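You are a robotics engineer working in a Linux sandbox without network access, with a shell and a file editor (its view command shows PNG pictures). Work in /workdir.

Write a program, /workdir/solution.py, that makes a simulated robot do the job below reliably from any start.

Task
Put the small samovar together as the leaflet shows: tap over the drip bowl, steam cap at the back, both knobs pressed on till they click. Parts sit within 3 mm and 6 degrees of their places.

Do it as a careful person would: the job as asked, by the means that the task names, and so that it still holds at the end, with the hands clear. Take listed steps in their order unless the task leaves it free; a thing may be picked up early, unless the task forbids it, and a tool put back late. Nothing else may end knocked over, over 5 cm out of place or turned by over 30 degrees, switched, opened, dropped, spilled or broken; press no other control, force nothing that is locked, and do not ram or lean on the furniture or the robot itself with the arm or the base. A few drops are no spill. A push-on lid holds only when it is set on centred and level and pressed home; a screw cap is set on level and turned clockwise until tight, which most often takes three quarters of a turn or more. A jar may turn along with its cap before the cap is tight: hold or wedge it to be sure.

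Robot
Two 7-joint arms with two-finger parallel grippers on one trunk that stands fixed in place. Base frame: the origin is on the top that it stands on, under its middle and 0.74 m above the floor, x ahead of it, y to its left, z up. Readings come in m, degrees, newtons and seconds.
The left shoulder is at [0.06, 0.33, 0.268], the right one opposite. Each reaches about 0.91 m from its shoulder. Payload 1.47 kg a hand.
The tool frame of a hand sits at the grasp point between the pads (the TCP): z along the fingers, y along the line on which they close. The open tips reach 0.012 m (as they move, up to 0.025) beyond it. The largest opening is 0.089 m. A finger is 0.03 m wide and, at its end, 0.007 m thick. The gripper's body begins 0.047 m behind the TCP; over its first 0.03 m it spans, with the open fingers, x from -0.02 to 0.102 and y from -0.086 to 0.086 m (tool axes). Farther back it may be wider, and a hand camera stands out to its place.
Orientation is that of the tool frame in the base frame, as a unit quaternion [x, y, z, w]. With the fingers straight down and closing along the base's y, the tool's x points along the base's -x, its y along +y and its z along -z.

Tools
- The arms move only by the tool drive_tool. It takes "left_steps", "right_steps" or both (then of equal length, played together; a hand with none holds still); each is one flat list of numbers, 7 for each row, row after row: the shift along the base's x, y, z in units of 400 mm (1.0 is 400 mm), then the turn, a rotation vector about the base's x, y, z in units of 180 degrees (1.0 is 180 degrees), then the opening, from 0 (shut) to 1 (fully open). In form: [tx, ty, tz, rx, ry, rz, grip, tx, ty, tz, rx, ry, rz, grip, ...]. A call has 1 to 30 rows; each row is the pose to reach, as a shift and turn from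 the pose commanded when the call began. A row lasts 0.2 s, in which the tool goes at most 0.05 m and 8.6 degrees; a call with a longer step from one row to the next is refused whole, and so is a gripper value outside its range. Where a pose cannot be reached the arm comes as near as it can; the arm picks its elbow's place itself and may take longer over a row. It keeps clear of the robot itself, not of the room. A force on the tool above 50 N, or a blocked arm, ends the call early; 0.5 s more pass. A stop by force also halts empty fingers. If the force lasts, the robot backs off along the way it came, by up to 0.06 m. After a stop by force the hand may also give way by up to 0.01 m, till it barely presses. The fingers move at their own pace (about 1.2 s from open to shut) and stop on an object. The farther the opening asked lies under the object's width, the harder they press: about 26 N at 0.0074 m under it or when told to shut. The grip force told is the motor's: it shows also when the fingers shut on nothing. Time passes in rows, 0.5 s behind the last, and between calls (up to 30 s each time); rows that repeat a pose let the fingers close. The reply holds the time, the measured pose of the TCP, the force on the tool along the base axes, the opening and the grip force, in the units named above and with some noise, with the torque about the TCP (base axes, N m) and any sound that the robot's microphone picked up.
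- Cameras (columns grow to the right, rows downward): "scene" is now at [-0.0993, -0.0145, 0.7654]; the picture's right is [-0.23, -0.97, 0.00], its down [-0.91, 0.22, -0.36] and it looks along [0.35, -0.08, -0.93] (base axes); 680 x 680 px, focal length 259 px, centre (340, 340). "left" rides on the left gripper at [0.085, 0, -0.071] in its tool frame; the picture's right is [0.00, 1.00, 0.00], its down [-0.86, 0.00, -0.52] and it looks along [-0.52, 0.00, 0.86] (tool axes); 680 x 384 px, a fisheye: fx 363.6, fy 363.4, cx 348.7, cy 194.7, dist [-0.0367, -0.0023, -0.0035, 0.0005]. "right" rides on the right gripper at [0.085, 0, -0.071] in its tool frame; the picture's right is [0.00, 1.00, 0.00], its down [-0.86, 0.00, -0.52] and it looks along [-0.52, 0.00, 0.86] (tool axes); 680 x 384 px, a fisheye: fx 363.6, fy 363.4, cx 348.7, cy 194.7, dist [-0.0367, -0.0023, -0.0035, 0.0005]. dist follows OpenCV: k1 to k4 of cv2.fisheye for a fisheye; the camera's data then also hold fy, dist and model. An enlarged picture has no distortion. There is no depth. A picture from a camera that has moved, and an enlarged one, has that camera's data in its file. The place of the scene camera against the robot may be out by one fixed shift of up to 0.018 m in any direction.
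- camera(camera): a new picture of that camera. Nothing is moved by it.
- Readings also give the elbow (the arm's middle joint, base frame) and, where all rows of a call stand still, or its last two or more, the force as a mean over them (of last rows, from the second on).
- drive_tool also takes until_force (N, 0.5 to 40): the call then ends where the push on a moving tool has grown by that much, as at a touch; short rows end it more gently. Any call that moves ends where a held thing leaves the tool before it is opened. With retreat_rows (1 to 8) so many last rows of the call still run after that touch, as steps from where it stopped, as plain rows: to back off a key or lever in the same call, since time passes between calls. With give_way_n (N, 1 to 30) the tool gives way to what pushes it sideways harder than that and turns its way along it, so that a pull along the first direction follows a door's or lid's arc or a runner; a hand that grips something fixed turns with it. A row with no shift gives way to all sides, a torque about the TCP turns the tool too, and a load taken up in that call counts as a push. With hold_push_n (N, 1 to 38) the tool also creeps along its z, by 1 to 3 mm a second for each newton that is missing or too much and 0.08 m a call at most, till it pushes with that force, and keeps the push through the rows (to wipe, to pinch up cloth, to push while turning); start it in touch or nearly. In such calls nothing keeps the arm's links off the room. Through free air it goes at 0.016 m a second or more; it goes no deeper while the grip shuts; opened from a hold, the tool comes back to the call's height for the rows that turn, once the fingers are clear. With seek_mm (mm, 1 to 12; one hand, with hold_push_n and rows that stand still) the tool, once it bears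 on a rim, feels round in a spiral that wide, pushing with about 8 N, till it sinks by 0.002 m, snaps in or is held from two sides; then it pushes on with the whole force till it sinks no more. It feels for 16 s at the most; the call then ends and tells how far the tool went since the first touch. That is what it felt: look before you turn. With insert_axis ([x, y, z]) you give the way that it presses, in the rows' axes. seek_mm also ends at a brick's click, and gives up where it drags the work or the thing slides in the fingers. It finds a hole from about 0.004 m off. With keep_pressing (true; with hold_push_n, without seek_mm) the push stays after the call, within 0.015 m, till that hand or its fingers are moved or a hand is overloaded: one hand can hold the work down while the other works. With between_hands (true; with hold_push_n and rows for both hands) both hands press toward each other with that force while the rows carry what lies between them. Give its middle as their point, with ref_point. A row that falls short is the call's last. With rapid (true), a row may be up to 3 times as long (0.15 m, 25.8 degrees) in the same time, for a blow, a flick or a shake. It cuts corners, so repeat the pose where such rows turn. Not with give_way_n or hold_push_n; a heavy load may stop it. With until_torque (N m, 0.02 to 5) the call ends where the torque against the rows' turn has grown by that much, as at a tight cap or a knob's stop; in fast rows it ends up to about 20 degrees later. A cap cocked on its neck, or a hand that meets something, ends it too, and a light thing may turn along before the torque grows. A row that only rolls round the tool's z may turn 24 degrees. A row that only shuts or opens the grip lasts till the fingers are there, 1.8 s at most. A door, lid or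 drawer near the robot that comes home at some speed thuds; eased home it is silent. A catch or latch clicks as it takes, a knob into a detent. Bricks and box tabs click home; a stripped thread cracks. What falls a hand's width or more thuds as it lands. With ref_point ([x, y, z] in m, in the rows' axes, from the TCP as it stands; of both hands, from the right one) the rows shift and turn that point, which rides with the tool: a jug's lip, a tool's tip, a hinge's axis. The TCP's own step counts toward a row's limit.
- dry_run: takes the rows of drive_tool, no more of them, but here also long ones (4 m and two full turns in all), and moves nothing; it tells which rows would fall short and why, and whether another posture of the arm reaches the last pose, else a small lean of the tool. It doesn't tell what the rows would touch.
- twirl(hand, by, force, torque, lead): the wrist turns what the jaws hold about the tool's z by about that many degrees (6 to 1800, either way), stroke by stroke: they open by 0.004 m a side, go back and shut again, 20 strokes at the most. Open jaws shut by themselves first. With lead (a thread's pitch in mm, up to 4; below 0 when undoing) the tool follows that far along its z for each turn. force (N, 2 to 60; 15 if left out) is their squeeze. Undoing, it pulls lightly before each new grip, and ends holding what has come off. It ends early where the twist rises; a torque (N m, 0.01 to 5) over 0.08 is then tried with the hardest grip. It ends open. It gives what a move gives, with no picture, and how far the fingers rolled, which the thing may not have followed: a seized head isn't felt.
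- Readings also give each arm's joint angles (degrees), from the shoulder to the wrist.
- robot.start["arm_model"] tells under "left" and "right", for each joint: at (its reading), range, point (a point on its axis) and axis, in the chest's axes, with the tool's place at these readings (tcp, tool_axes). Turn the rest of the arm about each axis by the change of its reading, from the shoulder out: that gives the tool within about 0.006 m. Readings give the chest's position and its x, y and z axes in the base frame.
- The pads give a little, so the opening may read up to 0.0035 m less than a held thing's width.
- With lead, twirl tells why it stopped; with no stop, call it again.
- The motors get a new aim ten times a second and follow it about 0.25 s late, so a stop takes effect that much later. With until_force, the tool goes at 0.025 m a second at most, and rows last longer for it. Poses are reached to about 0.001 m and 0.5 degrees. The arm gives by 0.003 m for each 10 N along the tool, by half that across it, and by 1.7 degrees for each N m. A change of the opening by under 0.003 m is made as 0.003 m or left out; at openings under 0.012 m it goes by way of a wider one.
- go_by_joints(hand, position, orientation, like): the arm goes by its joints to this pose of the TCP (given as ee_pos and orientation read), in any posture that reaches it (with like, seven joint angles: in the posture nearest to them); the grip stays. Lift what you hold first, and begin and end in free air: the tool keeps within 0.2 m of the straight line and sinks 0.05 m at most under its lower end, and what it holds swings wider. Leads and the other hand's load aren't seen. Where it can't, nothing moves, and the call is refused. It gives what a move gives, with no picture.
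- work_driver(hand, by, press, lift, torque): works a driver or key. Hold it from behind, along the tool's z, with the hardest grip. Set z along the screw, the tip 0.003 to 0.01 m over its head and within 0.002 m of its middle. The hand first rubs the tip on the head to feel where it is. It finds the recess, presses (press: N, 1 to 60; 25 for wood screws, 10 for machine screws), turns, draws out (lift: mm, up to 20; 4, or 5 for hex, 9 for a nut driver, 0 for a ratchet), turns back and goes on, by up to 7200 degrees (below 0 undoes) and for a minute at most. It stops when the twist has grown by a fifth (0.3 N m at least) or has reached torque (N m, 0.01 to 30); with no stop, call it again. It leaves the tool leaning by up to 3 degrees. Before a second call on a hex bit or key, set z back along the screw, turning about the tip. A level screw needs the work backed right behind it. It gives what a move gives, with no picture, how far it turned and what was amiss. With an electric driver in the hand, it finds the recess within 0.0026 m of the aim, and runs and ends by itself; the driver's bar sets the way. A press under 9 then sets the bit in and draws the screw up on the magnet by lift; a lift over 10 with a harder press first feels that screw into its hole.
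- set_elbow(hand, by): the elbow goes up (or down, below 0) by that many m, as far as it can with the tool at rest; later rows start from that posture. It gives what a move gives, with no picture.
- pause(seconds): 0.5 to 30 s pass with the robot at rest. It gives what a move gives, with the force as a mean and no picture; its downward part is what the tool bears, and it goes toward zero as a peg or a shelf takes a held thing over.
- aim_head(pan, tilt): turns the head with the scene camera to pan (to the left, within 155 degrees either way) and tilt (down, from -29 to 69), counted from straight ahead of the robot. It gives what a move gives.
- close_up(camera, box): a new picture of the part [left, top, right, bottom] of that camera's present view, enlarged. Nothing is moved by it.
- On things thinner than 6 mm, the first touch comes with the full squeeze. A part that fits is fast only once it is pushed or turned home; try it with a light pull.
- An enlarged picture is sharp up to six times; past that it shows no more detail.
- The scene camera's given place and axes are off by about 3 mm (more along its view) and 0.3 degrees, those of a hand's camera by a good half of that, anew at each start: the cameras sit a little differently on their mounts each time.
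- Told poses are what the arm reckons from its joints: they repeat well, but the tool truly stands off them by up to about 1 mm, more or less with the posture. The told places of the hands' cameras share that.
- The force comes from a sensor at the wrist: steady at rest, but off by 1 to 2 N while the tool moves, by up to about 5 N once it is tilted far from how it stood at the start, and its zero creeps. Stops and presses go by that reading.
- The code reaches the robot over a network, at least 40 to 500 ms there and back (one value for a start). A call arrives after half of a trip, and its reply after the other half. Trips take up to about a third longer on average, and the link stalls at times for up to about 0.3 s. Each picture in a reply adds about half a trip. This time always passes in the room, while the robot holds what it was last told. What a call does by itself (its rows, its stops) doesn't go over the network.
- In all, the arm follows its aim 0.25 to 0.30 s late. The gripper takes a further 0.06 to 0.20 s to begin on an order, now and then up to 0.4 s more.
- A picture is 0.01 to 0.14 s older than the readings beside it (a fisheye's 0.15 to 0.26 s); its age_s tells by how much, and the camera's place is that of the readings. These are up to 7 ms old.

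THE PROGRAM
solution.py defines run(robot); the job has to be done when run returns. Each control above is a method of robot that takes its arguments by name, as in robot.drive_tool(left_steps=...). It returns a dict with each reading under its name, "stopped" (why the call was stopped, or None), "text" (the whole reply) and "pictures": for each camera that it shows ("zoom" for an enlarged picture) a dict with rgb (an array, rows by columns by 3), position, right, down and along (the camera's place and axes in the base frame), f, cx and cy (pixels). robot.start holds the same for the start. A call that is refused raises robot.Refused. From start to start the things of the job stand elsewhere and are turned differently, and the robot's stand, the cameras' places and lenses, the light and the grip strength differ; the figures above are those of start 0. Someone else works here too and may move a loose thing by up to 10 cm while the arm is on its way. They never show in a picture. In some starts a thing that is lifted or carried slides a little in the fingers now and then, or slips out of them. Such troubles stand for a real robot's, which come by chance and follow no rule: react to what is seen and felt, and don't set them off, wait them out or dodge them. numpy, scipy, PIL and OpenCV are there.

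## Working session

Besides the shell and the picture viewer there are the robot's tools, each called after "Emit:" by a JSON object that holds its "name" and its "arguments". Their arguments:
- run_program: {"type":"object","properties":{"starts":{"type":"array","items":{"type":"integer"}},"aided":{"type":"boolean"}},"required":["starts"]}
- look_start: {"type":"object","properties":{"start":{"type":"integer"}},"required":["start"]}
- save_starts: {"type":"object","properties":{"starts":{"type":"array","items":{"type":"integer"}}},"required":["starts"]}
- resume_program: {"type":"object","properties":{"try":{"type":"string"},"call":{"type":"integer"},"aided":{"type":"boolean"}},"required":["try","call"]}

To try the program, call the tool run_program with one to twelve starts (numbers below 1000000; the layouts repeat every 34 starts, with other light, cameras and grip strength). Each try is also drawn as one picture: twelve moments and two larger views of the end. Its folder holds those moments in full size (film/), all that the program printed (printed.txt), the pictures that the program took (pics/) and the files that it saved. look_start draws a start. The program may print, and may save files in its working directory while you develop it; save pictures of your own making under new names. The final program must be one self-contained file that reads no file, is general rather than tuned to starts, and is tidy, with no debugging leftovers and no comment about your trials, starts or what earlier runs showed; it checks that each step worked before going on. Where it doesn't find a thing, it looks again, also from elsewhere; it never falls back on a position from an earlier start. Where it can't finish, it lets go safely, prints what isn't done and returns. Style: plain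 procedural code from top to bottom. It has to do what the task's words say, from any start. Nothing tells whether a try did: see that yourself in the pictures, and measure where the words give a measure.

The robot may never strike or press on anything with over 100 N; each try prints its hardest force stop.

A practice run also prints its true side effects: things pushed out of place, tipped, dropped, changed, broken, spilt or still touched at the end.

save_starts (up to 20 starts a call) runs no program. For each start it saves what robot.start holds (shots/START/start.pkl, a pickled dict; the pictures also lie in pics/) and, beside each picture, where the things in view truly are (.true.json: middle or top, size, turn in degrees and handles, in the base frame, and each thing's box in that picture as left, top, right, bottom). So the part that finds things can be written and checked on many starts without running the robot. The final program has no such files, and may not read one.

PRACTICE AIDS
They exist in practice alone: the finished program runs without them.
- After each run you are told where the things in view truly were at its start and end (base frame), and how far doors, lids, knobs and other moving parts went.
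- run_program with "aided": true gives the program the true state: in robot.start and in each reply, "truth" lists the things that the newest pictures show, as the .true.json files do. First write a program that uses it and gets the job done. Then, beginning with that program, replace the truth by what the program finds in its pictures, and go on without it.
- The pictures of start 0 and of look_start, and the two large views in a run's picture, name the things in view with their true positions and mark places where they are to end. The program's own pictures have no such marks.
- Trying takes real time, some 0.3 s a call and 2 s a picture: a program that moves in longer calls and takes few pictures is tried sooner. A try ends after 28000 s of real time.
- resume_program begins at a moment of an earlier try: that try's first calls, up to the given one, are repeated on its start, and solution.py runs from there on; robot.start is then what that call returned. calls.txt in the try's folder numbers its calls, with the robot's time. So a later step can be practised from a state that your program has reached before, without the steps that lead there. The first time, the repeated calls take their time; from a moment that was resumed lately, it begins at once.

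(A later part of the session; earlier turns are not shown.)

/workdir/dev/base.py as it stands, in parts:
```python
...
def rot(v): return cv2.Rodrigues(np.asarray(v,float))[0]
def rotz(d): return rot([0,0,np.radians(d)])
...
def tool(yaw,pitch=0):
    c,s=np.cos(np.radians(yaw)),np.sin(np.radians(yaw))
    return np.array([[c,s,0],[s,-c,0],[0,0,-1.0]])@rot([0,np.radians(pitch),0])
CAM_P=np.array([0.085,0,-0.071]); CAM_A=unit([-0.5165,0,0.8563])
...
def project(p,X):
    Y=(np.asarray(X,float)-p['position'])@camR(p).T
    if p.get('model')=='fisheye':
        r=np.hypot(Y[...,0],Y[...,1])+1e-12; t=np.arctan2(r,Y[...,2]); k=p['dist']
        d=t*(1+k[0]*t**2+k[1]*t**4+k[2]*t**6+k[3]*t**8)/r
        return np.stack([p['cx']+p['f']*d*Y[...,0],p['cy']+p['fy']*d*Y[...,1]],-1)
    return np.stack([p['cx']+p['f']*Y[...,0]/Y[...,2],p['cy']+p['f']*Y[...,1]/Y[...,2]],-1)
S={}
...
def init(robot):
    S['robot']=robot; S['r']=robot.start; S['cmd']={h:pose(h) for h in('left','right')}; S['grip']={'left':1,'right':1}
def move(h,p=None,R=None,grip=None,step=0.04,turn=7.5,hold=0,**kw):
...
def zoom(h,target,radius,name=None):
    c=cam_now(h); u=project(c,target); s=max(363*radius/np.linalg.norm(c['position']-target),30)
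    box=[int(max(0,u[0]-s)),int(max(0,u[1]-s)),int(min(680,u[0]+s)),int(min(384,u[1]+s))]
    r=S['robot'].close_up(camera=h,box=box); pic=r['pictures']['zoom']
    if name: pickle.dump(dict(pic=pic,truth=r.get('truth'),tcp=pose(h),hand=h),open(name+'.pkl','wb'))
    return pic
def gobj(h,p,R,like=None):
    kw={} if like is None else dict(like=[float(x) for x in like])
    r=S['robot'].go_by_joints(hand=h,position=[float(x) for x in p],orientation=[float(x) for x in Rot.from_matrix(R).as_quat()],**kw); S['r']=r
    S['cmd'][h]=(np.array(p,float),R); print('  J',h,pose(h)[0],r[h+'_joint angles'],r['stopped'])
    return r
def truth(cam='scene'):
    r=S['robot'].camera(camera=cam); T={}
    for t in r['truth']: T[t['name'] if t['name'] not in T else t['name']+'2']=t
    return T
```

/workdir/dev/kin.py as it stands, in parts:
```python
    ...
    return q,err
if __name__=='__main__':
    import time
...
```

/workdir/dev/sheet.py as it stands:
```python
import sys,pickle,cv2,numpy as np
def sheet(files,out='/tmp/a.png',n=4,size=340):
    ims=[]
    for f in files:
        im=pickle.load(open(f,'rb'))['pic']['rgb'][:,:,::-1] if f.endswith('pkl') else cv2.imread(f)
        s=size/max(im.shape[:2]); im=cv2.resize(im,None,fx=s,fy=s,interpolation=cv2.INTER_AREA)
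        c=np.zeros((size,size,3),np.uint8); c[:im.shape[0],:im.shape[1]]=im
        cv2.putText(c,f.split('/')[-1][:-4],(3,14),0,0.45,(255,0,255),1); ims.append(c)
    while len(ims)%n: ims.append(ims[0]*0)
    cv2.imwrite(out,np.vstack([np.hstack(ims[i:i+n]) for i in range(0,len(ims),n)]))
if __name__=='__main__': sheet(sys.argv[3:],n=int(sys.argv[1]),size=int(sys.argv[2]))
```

```bash
cd /workdir; cat > solution.py <<'E'
import sys; sys.path.insert(0,'/workdir/dev')
from base import *
def run(robot):
    init(robot)
    def centre(t):
        c=np.array(t['centre'])
        return c+rotz(t['yaw'])@[0,0.025,0] if 'tank' in t['name'] else c
    def show(h,name,dz,width,rad,yaw,dist=0.25,cz=0,turns=(0,90)):
        o='left' if h=='right' else 'right'
        c=centre(truth()[name])
        p0=S['cmd'][h][0]
        move(h,[p0[0],p0[1],0.36]); move(h,[c[0],c[1],0.36],tool(yaw),grip=min(1,(width+0.025)/0.0888))
        move(h,c+[0,0,dz+0.04]); t=truth(h)[name]; c=centre(t); print(t)
        move(h,c+[0,0,dz+0.04]); move(h,c+[0,0,dz],step=0.01,hold=1,until_force=10)
        r=move(h,grip=0,hold=5); print(name,'width',r[h+'_width'],r[h+'_gripper_force'])
        zoom(h,c,rad,f"{name.replace(' ','_')}_own")
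        move(h,[c[0],c[1],0.36]); r=robot.pause(seconds=1); print('weight',r[h+'_mean force'])
        q=np.array([0.36,0,0.36])
        s=1 if o=='left' else -1
        R=tool(90*s,-58.9); 
        move(h,q+[0,0,dz-cz],tool(90*s))
        move(o,q+[0,s*dist,0]-R@CAM_P,hold=2)
        for k,a in enumerate(turns):
            move(h,None,tool(90*s-a*s),hold=2)
            zoom(o,q,rad,f"{name.replace(' ','_')}_side{k}")
        move(h,None,tool(0,0)); move(h,None,rot([np.radians(45*s),0,0])@tool(0),hold=2); zoom(o,q+[0,s*0.7*(dz-cz),0.3*(dz-cz)],rad,f"{name.replace(' ','_')}_under")
        move(h,None,tool(0,0))
        move(h,[c[0],c[1],0.36],tool(yaw)); move(h,c+[0,0,dz+0.03]); move(h,c+[0,0,dz+0.0005],step=0.01,hold=1)
        move(h,grip=min(1,(width+0.02)/0.0888),hold=4); move(h,c+[0,0,dz+0.06],step=0.02)
    T=truth()
    move('left',[0.35,0.2,0.42]); move('right',[0.35,-0.3,0.42])
    if T['drip bowl']['tilt']>5:
        R=tool(90,-58.9); gobj('left',np.array([0.36,0.25,0.36])-R@CAM_P,R)
        gobj('right',[0.35,-0.3,0.42],tool(0),[0,0,0,100,0,80,0])
        show('right','steam cap',0.018,0.018,0.022,0)
        gobj('right',[0.3,-0.2,0.36],tool(0),[110,-80,-70,130,-50,100,80])
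        show('right','samovar crown',0.028,0.06,0.042,0)
        q=np.array([0.36,-0.1,0.36])
        move('left',q+[0,0.5,0]-R@CAM_P)
        for k,(yaw,g) in enumerate([(0,1),(0,0.4),(90,1),(90,0.6),(90,0.3),(90,0)]):
            move('right',q-[0,0,0.08],tool(yaw),grip=g,hold=6); zoom('left',q,0.13,f'hand{k}'); print('hand',k,S['r']['right_width'])
    else:
        R=tool(-90,-58.9); gobj('right',np.array([0.36,-0.25,0.36])-R@CAM_P,R)
        gobj('left',[0.35,0.3,0.42],tool(0),[0,0,0,100,0,80,0])
        show('left','samovar tank',0.075,0.04,0.1,T['samovar tank']['yaw']+90,0.4,turns=(0,90,45))
E
```

```text
(no output)
```

Emit:
{"name": "run_program", "arguments": {"starts": [15,11], "aided": true}}

```text
start 15: the program ran to its end; ended at 118 s after 71 calls; force stops 0; side effects: none; picture: runs/008_start15/film.png
truly, at the start (base frame, m): samovar foot middle [0.382, 0.057, 0.03], turned -32.0 degrees; samovar tank middle [0.374, 0.348, 0.089], turned 88.0 degrees; drip bowl middle [0.201, 0.52, 0.022], turned 53.0 degrees; fire grate middle [0.233, 0.431, 0.026], turned -19.0 degrees; tap plug middle [0.295, -0.263, 0.036], turned 69.0 degrees; samovar cover middle [0.415, -0.198, 0.024], turned 110.0 degrees; steam cap middle [0.368, -0.332, 0.021], turned 17.0 degrees; samovar crown middle [0.205, -0.186, 0.029], turned 65.0 degrees; flue damper middle [0.227, -0.362, 0.024], turned -28.0 degrees; cover knob middle [0.272, -0.162, 0.019], turned -33.0 degrees; cover knob middle [0.283, -0.219, 0.019], turned -87.0 degrees; samovar leaflet middle [0.622, 0.066, 0.133], turned -89.0 degrees; samovar parts board middle [0.349, -0.217, 0.015], turned -90.0 degrees; samovar tank board middle [0.342, 0.381, 0.011], turned -90.0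 degrees
truly, at the end (base frame, m): samovar foot middle [0.382, 0.057, 0.03], turned -32.0 degrees; samovar tank middle [0.374, 0.348, 0.089], turned 88.0 degrees; drip bowl middle [0.201, 0.52, 0.022], turned 53.0 degrees; fire grate middle [0.233, 0.431, 0.026], turned -19.0 degrees; tap plug middle [0.295, -0.263, 0.036], turned 69.0 degrees; samovar cover middle [0.415, -0.198, 0.024], turned 110.0 degrees; steam cap middle [0.369, -0.332, 0.021], turned 17.0 degrees; samovar crown middle [0.205, -0.186, 0.029], turned 65.0 degrees; flue damper middle [0.227, -0.362, 0.024], turned -28.0 degrees; cover knob middle [0.27, -0.165, 0.019], turned -112.0 degrees; cover knob middle [0.281, -0.219, 0.019], turned -165.0 degrees; samovar parts board middle [0.349, -0.217, 0.015], turned -90.0 degrees; samovar leaflet middle [0.622, 0.066, 0.133], turned -89.0 degrees; samovar tank board middle [0.342, 0.381, 0.011], turned -90.0 degrees
2051 -0.1851  0.0569] [95.4, -72.2, -71.4, 174.9, -69.9, 73.9, 90.4] [-0.2, -0.2, 0.4] 0.0852
  right [ 0.2053 -0.1851  0.0571] [95.4, -72.2, -71.4, 174.9, -69.9, 74.0, 90.4] [-0.2, -0.4, 0.6] 0.0585
samovar crown width 0.0585 27.5
  right [ 0.2051 -0.1854  0.36  ] [108.8, -66.7, -26.3, 133.0, -25.6, 109.6, 88.7] [-0.2, -0.5, -0.6] 0.0585
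weight [-0.14, -0.3, -0.62]
  right [3.600e-01 1.000e-04 3.877e-01] [159.3, -56.0, -60.0, 91.5, -51.6, 113.8, -1.4] [-0.3, 0.0, -0.3] 0.0585
  left [0.36   0.1453 0.3958] [-11.9, -34.9, 5.1, 137.4, 61.0, 90.6, 75.0] [0.3, -0.5, -0.1] 0.0888
  right [3.600e-01 2.000e-04 3.877e-01] [159.3, -56.0, -60.0, 91.5, -51.6, 113.8, -1.3] [-0.3, -0.2, -0.3] 0.0585
  right [3.596e-01 1.000e-04 3.881e-01] [147.5, -39.4, -67.2, 93.8, -36.8, 101.3, 77.8] [-0.2, -0.3, -0.6] 0.0585
  right [3.597e-01 1.000e-04 3.881e-01] [147.5, -39.4, -67.2, 93.8, -36.8, 101.3, 77.8] [-0.2, -0.1, -0.2] 0.0585
  right [ 0.3602 -0.0006  0.3877] [124.2, -75.8, -54.2, 129.3, -49.7, 61.7, 82.9] [-0.3, -0.1, -0.7] 0.0585
  right [ 3.597e-01 -1.000e-04  3.879e-01] [147.4, -39.7, -67.0, 93.9, -36.8, 101.2, 77.9] [-0.1, 0.0, -0.5] 0.0585
  right [ 0.2053 -0.1856  0.3598] [115.1, -69.9, -27.4, 132.5, -27.9, 112.3, 93.5] [0.0, -0.3, -0.5] 0.0585
  right [ 0.2056 -0.1854  0.0869] [99.2, -84.8, -66.3, 172.8, -65.9, 87.6, 92.6] [-0.4, -0.4, -0.7] 0.0585
  right [ 0.2054 -0.1865  0.0575] [97.9, -82.6, -75.1, 174.6, -74.5, 83.9, 92.7] [-0.3, -0.1, -0.3] 0.0585
  right [ 0.2054 -0.1864  0.0576] [97.9, -82.6, -75.0, 174.6, -74.5, 83.9, 92.7] [-0.2, -0.1, 0.2] 0.0804
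  right [ 0.2052 -0.186   0.1172] [100.8, -86.4, -58.2, 170.4, -58.2, 91.3, 92.7] [-0.1, -0.3, -0.3] 0.0804
  left [0.3604 0.2948 0.3965] [-17.5, -24.4, -12.7, 127.2, 46.6, 105.8, 63.4] [0.5, -0.9, -0.1] 0.0888
  right [ 0.3609 -0.0999  0.28  ] [129.1, -63.8, -57.8, 122.9, -50.3, 99.1, 83.0] [0.1, -0.6, 0.3] 0.0888
hand 0 0.0888
  right [ 0.3599 -0.1     0.2801] [129.0, -63.8, -57.7, 123.1, -50.2, 99.1, 83.1] [0.0, -0.7, 0.0] 0.036
hand 1 0.036
  right [ 0.36   -0.0998  0.2797] [140.9, -79.5, -53.5, 121.1, -60.0, 113.9, 2.0] [0.0, -0.4, 0.1] 0.0885
hand 2 0.0885
  right [ 0.36   -0.0998  0.2797] [140.9, -79.5, -53.5, 121.1, -60.0, 113.9, 2.0] [0.0, -0.3, 0.1] 0.0537
hand 3 0.0537
  right [ 0.36   -0.0998  0.2797] [140.9, -79.5, -53.5, 121.1, -60.0, 113.9, 2.0] [0.0, -0.3, 0.0] 0.0264
hand 4 0.0264
  right [ 0.36   -0.0998  0.2796] [140.9, -79.5, -53.5, 121.2, -60.0, 113.9, 2.0] [-0.1, -0.6, 0.0] 0.0
hand 5 0.0

start 11: the program ran to its end; ended at 62 s after 33 calls; force stops 0; side effects: none; picture: runs/008_start11/film.png
truly, at the start (base frame, m): samovar foot middle [0.268, 0.117, 0.03], turned -66.0 degrees; samovar tank middle [0.445, 0.51, 0.089], turned -117.0 degrees; drip bowl middle [0.258, 0.482, 0.024], turned 169.0 degrees; fire grate middle [0.224, 0.326, 0.026], turned 142.0 degrees; tap plug middle [0.486, -0.33, 0.027], turned 60.0 degrees; samovar cover middle [0.421, -0.172, 0.024], turned 13.0 degrees; steam cap middle [0.221, -0.376, 0.009], turned 178.0 degrees; samovar crown middle [0.216, -0.136, 0.029], turned 6.0 degrees; flue damper middle [0.374, -0.322, 0.029], turned -165.0 degrees; cover knob middle [0.31, -0.167, 0.019], turned 120.0 degrees; cover knob middle [0.255, -0.268, 0.019], turned -153.0 degrees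; samovar leaflet middle [0.608, 0.045, 0.133], turned -90.0 degrees; samovar parts board middle [0.33, -0.235, 0.015], turned -93.0 degrees; samovar tank board middle [0.352, 0.436, 0.011], turned -88.0 degrees
truly, at the end (base frame, m): samovar foot middle [0.268, 0.117, 0.03], turned -66.0 degrees; samovar tank middle [0.45, 0.507, 0.089], turned -117.0 degrees; drip bowl middle [0.258, 0.482, 0.024], turned 169.0 degrees; fire grate middle [0.224, 0.326, 0.026], turned 142.0 degrees; tap plug middle [0.486, -0.33, 0.027], turned 60.0 degrees; samovar cover middle [0.421, -0.172, 0.024], turned 13.0 degrees; samovar crown middle [0.216, -0.136, 0.029], turned 6.0 degrees; flue damper middle [0.374, -0.322, 0.029], turned -165.0 degrees; cover knob middle [0.31, -0.167, 0.019], turned 120.0 degrees; cover knob middle [0.255, -0.268, 0.019], turned -153.0 degrees; samovar tank board middle [0.352, 0.436, 0.011], turned -88.0 degrees; samovar parts board middle [0.33, -0.235, 0.015], turned -93.0 degrees
 [-0.3, 0.2, 0.4] 0.0888
  right [ 0.3498 -0.2997  0.42  ] [69.4, -45.9, -33.6, 113.0, -24.4, 106.0, -142.6] [-0.3, 0.0, -0.1] 0.0888
  J right [ 0.3598 -0.1455  0.3961] [-13.0, -35.1, 5.9, 137.3, 61.2, 91.1, 74.9] None
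  J left [0.3503 0.3005 0.4195] [1.5, -32.5, 2.7, 114.7, 1.5, 97.8, 3.9] None
  left [0.3499 0.3003 0.3599] [1.6, -35.7, 2.8, 126.9, 1.7, 88.9, 3.8] [-0.3, 0.0, -0.2] 0.0888
  left [0.4674 0.4991 0.3601] [-0.5, -7.3, -20.3, 102.6, -2.4, 84.4, -47.3] [-0.1, 0.4, 0.1] 0.0648
  left [0.4671 0.4993 0.2041] [-1.3, -4.0, -20.9, 125.2, -1.6, 58.8, -48.1] [-0.3, 0.0, 0.0] 0.0648
{'name': 'samovar tank', 'centre': [0.445, 0.51, 0.089], 'size': [0.164, 0.164, 0.16], 'yaw': -117.0, 'tilt': 0, 'foot_top_z': [0.009, 0.169]}
  left [0.4671 0.4992 0.2043] [-1.3, -4.1, -20.9, 125.3, -1.6, 58.7, -48.1] [-0.2, -0.3, -0.1] 0.0648
  left [0.4675 0.4989 0.1638] [-1.4, -0.8, -21.1, 128.9, -0.3, 52.0, -49.1] [0.0, 0.1, -0.1] 0.0648
  left [0.4676 0.4988 0.164 ] [-1.4, -0.9, -21.0, 129.0, -0.4, 51.9, -49.1] [-0.4, -0.6, 0.1] 0.04
samovar tank width 0.04 27.8
  left [0.4671 0.4986 0.3592] [-1.3, -7.3, -19.5, 102.9, -2.4, 84.4, -47.3] [-0.1, 0.3, -4.9] 0.04
weight [-0.21, 0.14, -5.03]
  left [0.3607 0.0005 0.4353] [28.2, -2.5, 18.7, 85.2, 0.8, 97.3, -42.8] [-0.2, 0.2, -5.1] 0.04
  right [ 0.3601 -0.295   0.3956] [-18.6, -24.4, -11.8, 127.3, 46.7, 106.0, 63.0] [0.0, 0.3, 0.2] 0.0888
  left [3.606e-01 3.000e-04 4.352e-01] [28.2, -2.5, 18.7, 85.2, 0.8, 97.3, -42.8] [-0.2, 0.1, -5.1] 0.04
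  left [0.3608 0.0007 0.4355] [26.2, -2.5, 20.6, 85.1, 0.9, 97.4, 46.6] [0.0, 0.2, -5.1] 0.04
  left [3.600e-01 4.000e-04 4.358e-01] [26.9, -2.6, 19.9, 85.2, 1.0, 97.3, 2.1] [0.0, 0.1, -4.9] 0.04
  left [0.36   0.0011 0.4351] [25.9, -2.7, 20.9, 85.4, 0.9, 97.3, 46.6] [-0.4, 0.0, -5.0] 0.04
  left [3.604e-01 3.000e-04 4.350e-01] [28.8, -26.2, 1.8, 122.6, 43.4, 64.2, 17.7] [-1.2, -0.5, -5.1] 0.04
  left [ 3.597e-01 -2.000e-04  4.356e-01] [27.5, -3.2, 19.1, 86.1, 1.4, 96.5, 46.8] [-0.2, 0.1, -5.0] 0.04
  left [0.4667 0.4992 0.36  ] [6.9, -8.2, -27.0, 103.1, -3.6, 84.1, -46.7] [-0.3, 0.0, -4.9] 0.04
  left [0.4675 0.4992 0.1946] [5.6, -3.8, -27.8, 126.5, -1.9, 56.7, -48.3] [-0.3, 0.0, -4.9] 0.04
  left [0.467  0.4985 0.1653] [5.4, -1.3, -27.9, 129.1, -0.5, 51.9, -49.3] [-0.2, -0.2, -3.1] 0.04
  left [0.4673 0.4986 0.1648] [5.4, -1.2, -27.9, 129.1, -0.5, 51.8, -49.3] [-0.2, 0.1, 0.0] 0.0596
  left [0.467  0.4986 0.2244] [5.3, -5.9, -27.0, 123.4, -2.8, 61.8, -47.5] [-0.4, -0.1, -0.2] 0.0596
```

```bash
cd /workdir; grep -h 'width\|weight\|MOVE\|hand ' runs/008*/printed.txt | cut -c1-200; python3 dev/sheet.py 5 300 runs/008_start15/*.pkl runs/008_start11/*.pkl
```

```text
samovar tank width 0.04 27.8
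weight [-0.21, 0.14, -5.03]
steam cap width 0.018 27.8
weight [-0.33, -0.23, -0.04]
samovar crown width 0.0585 27.5
weight [-0.14, -0.3, -0.62]
hand 0 0.0888
hand 1 0.036
hand 2 0.0885
hand 3 0.0537
hand 4 0.0264
hand 5 0.0
```

View /tmp/a.png

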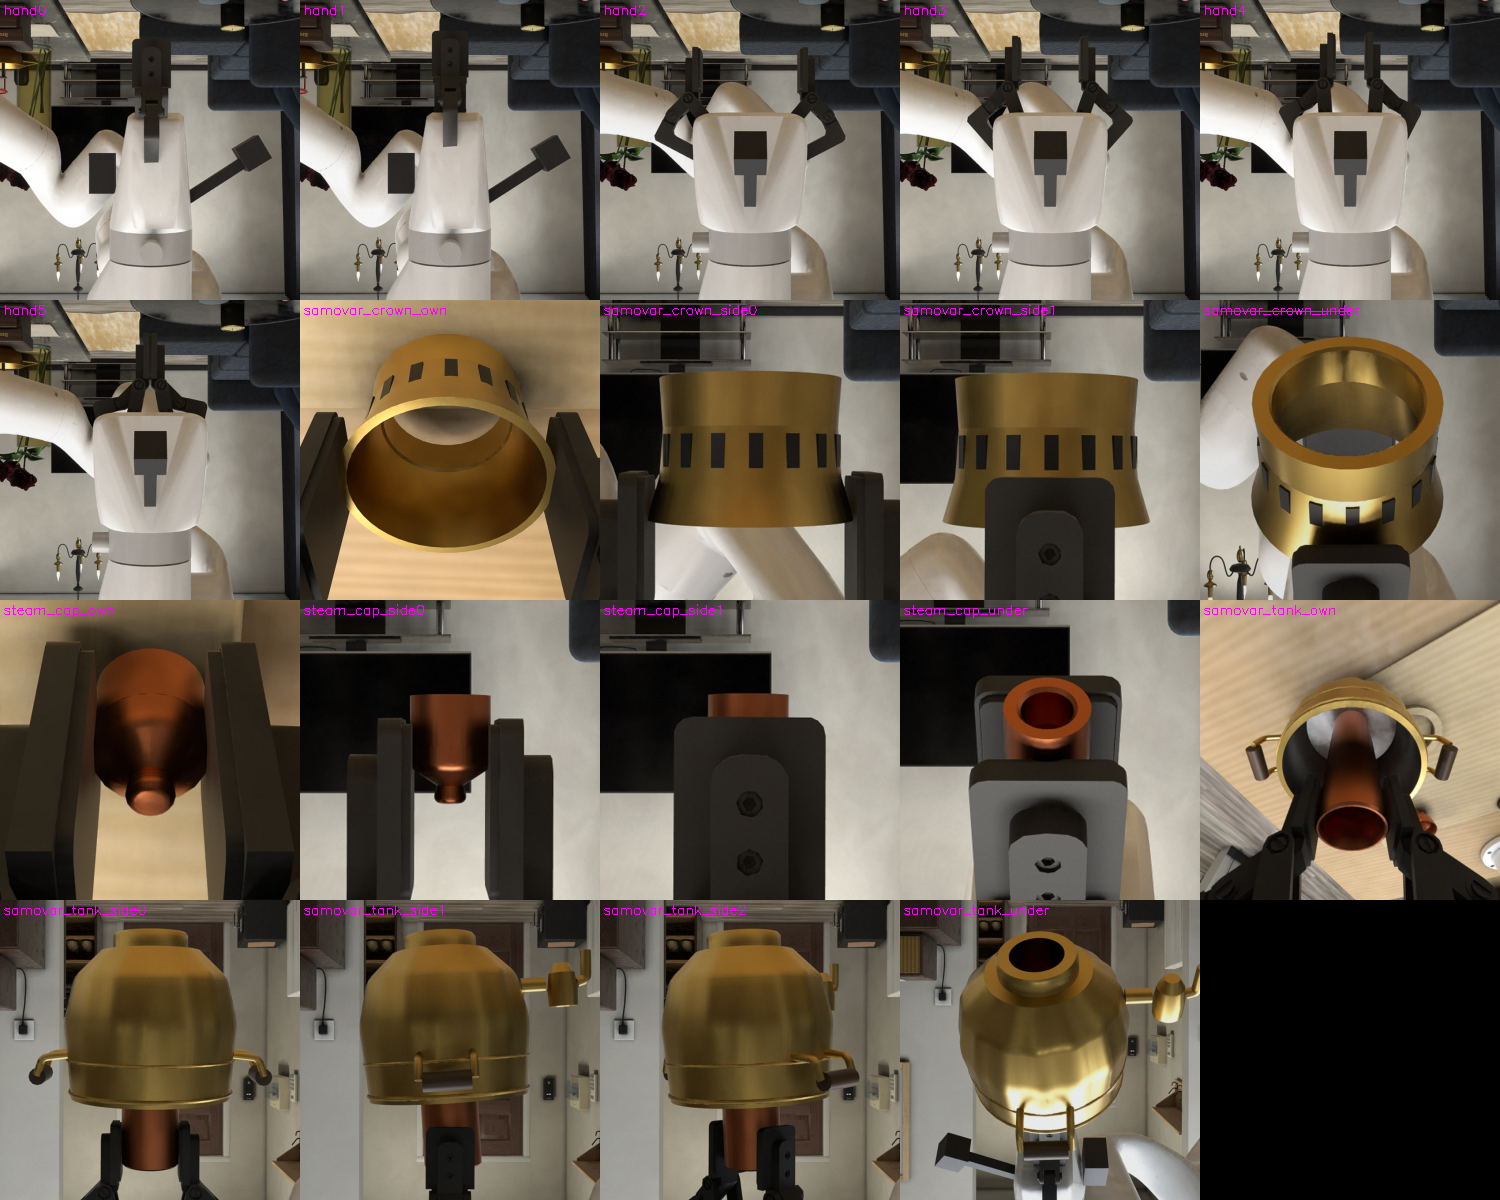

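```bash
cd /workdir/dev; cat > ortho.py <<'E'
from base import *
def ortho(f,o,ex,ez,xr,zr,s,g,gamma=0.6):
    p=pickle.load(open(f,'rb'))['pic']
    xs=np.arange(xr[0],xr[1],1/s); zs=np.arange(zr[1],zr[0],-1/s)
    X=np.array(o)+(xs[None,:,None]*np.array(ex)+zs[:,None,None]*np.array(ez))/1000
    u=project(p,X).astype(np.float32)-0.5
    im=cv2.remap(p['rgb'][:,:,::-1],u[...,0],u[...,1],cv2.INTER_CUBIC); im=(255*(im/255.)**gamma).astype(np.uint8); ov=im.copy()
    for x in range(int(np.ceil(xr[0]/g))*g,xr[1],g):
        c=int(round((x-xr[0])*s)); cv2.line(ov,(c,0),(c,9999),(255,255,0),1); cv2.putText(im,str(x),(c+1,10),0,0.33,(255,0,255)); cv2.putText(ov,str(x),(c+1,10),0,0.33,(255,0,255))
    for z in range(int(np.ceil(zr[0]/g))*g,zr[1],g):
        c=int(round((zr[1]-z)*s)); cv2.line(ov,(0,c),(9999,c),(255,255,0),1); cv2.putText(im,str(z),(1,c-1),0,0.33,(255,0,255)); cv2.putText(ov,str(z),(1,c-1),0,0.33,(255,0,255))
    return cv2.addWeighted(im,0.7,ov,0.3,0)
def row(ims):
    h=max(i.shape[0] for i in ims); return np.hstack([np.pad(i,((0,h-i.shape[0]),(0,4),(0,0))) for i in ims])
def col(ims):
    w=max(i.shape[1] for i in ims); return np.vstack([np.pad(i,((0,4),(0,w-i.shape[1]),(0,0))) for i in ims])
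if __name__=='__main__':
    r='../runs/008_start15/'
    a=[ortho(r+f'hand{k}.pkl',[0.36,-0.1,0.28],[1,0,0],[0,0,1],xr,(-30,190),2.4,20) for k,xr in ((0,(-50,110)),(2,(-90,90)),(4,(-70,70)),(5,(-65,65)))]
    r='../runs/008_start11/'
    b=[ortho(r+f'samovar_tank_side{k}.pkl',[0.3607,0,0.2805],[1,0,0],[0,0,1],xr,(-8,170),4,10) for k,xr in ((0,(-90,90)),(1,(-70,110)))]
    cv2.imwrite('/tmp/a.png',col([row(a),row(b)]))
E
python3 ortho.py
```

```text
(no output)
```

View /tmp/a.png

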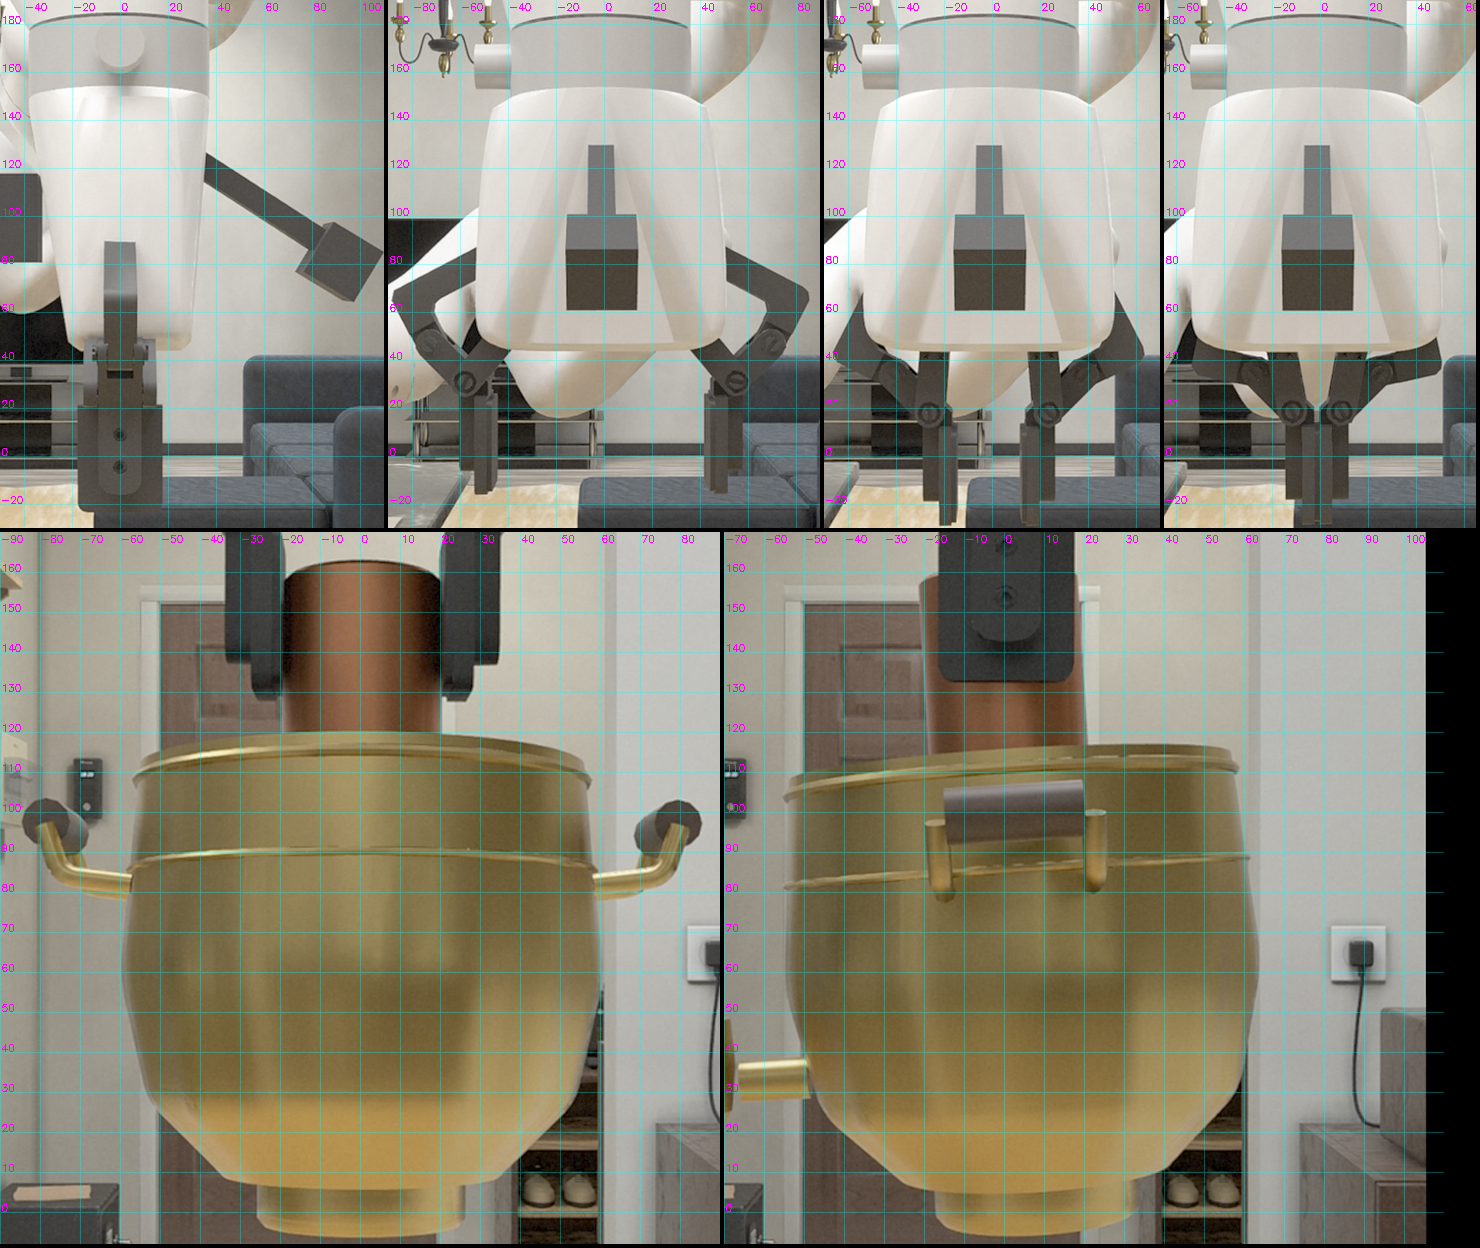

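```bash
cd /workdir/dev; cat > /tmp/o.py <<'E'
import sys; sys.path.insert(0,'/workdir/dev')
from ortho import *
def o(run,n,k,H,xr,s,g=5,gamma=0.55):
    return ortho(f'/workdir/runs/{run}/{n}_side{k}.pkl',[0.36,0,0.36-H/2000],[1,0,0],[0,0,1],xr,(-4,H+5),s,g,gamma)
a=[o('007_start16','cover_knob',0,25,(-13,13),12,gamma=0.4),o('008_start15','steam_cap',0,24,(-13,13),12),o('007_start16','flue_damper',0,40,(-23,23),9),o('007_start16','tap_plug',0,54,(-12,12),7),o('007_start16','tap_plug',1,54,(-12,12),7)]
b=[o('007_start11','drip_bowl',1,30,(-31,31),8),o('007_start11','fire_grate',0,34,(-28,28),8,gamma=0.4),o('008_start15','samovar_crown',1,40,(-33,33),7)]
c=[o('007_start16','samovar_cover',1,29,(-60,60),7),ortho('/workdir/runs/008_start11/samovar_tank_side1.pkl',[0.3607,0,0.2805],[-1,0,0],[0,0,1],(45,110),(-3,55),6,5)]
cv2.imwrite('/tmp/a.png',col([row(a),row(b),row(c)]))
E
python3 /tmp/o.py
```

```text
(no output)
```

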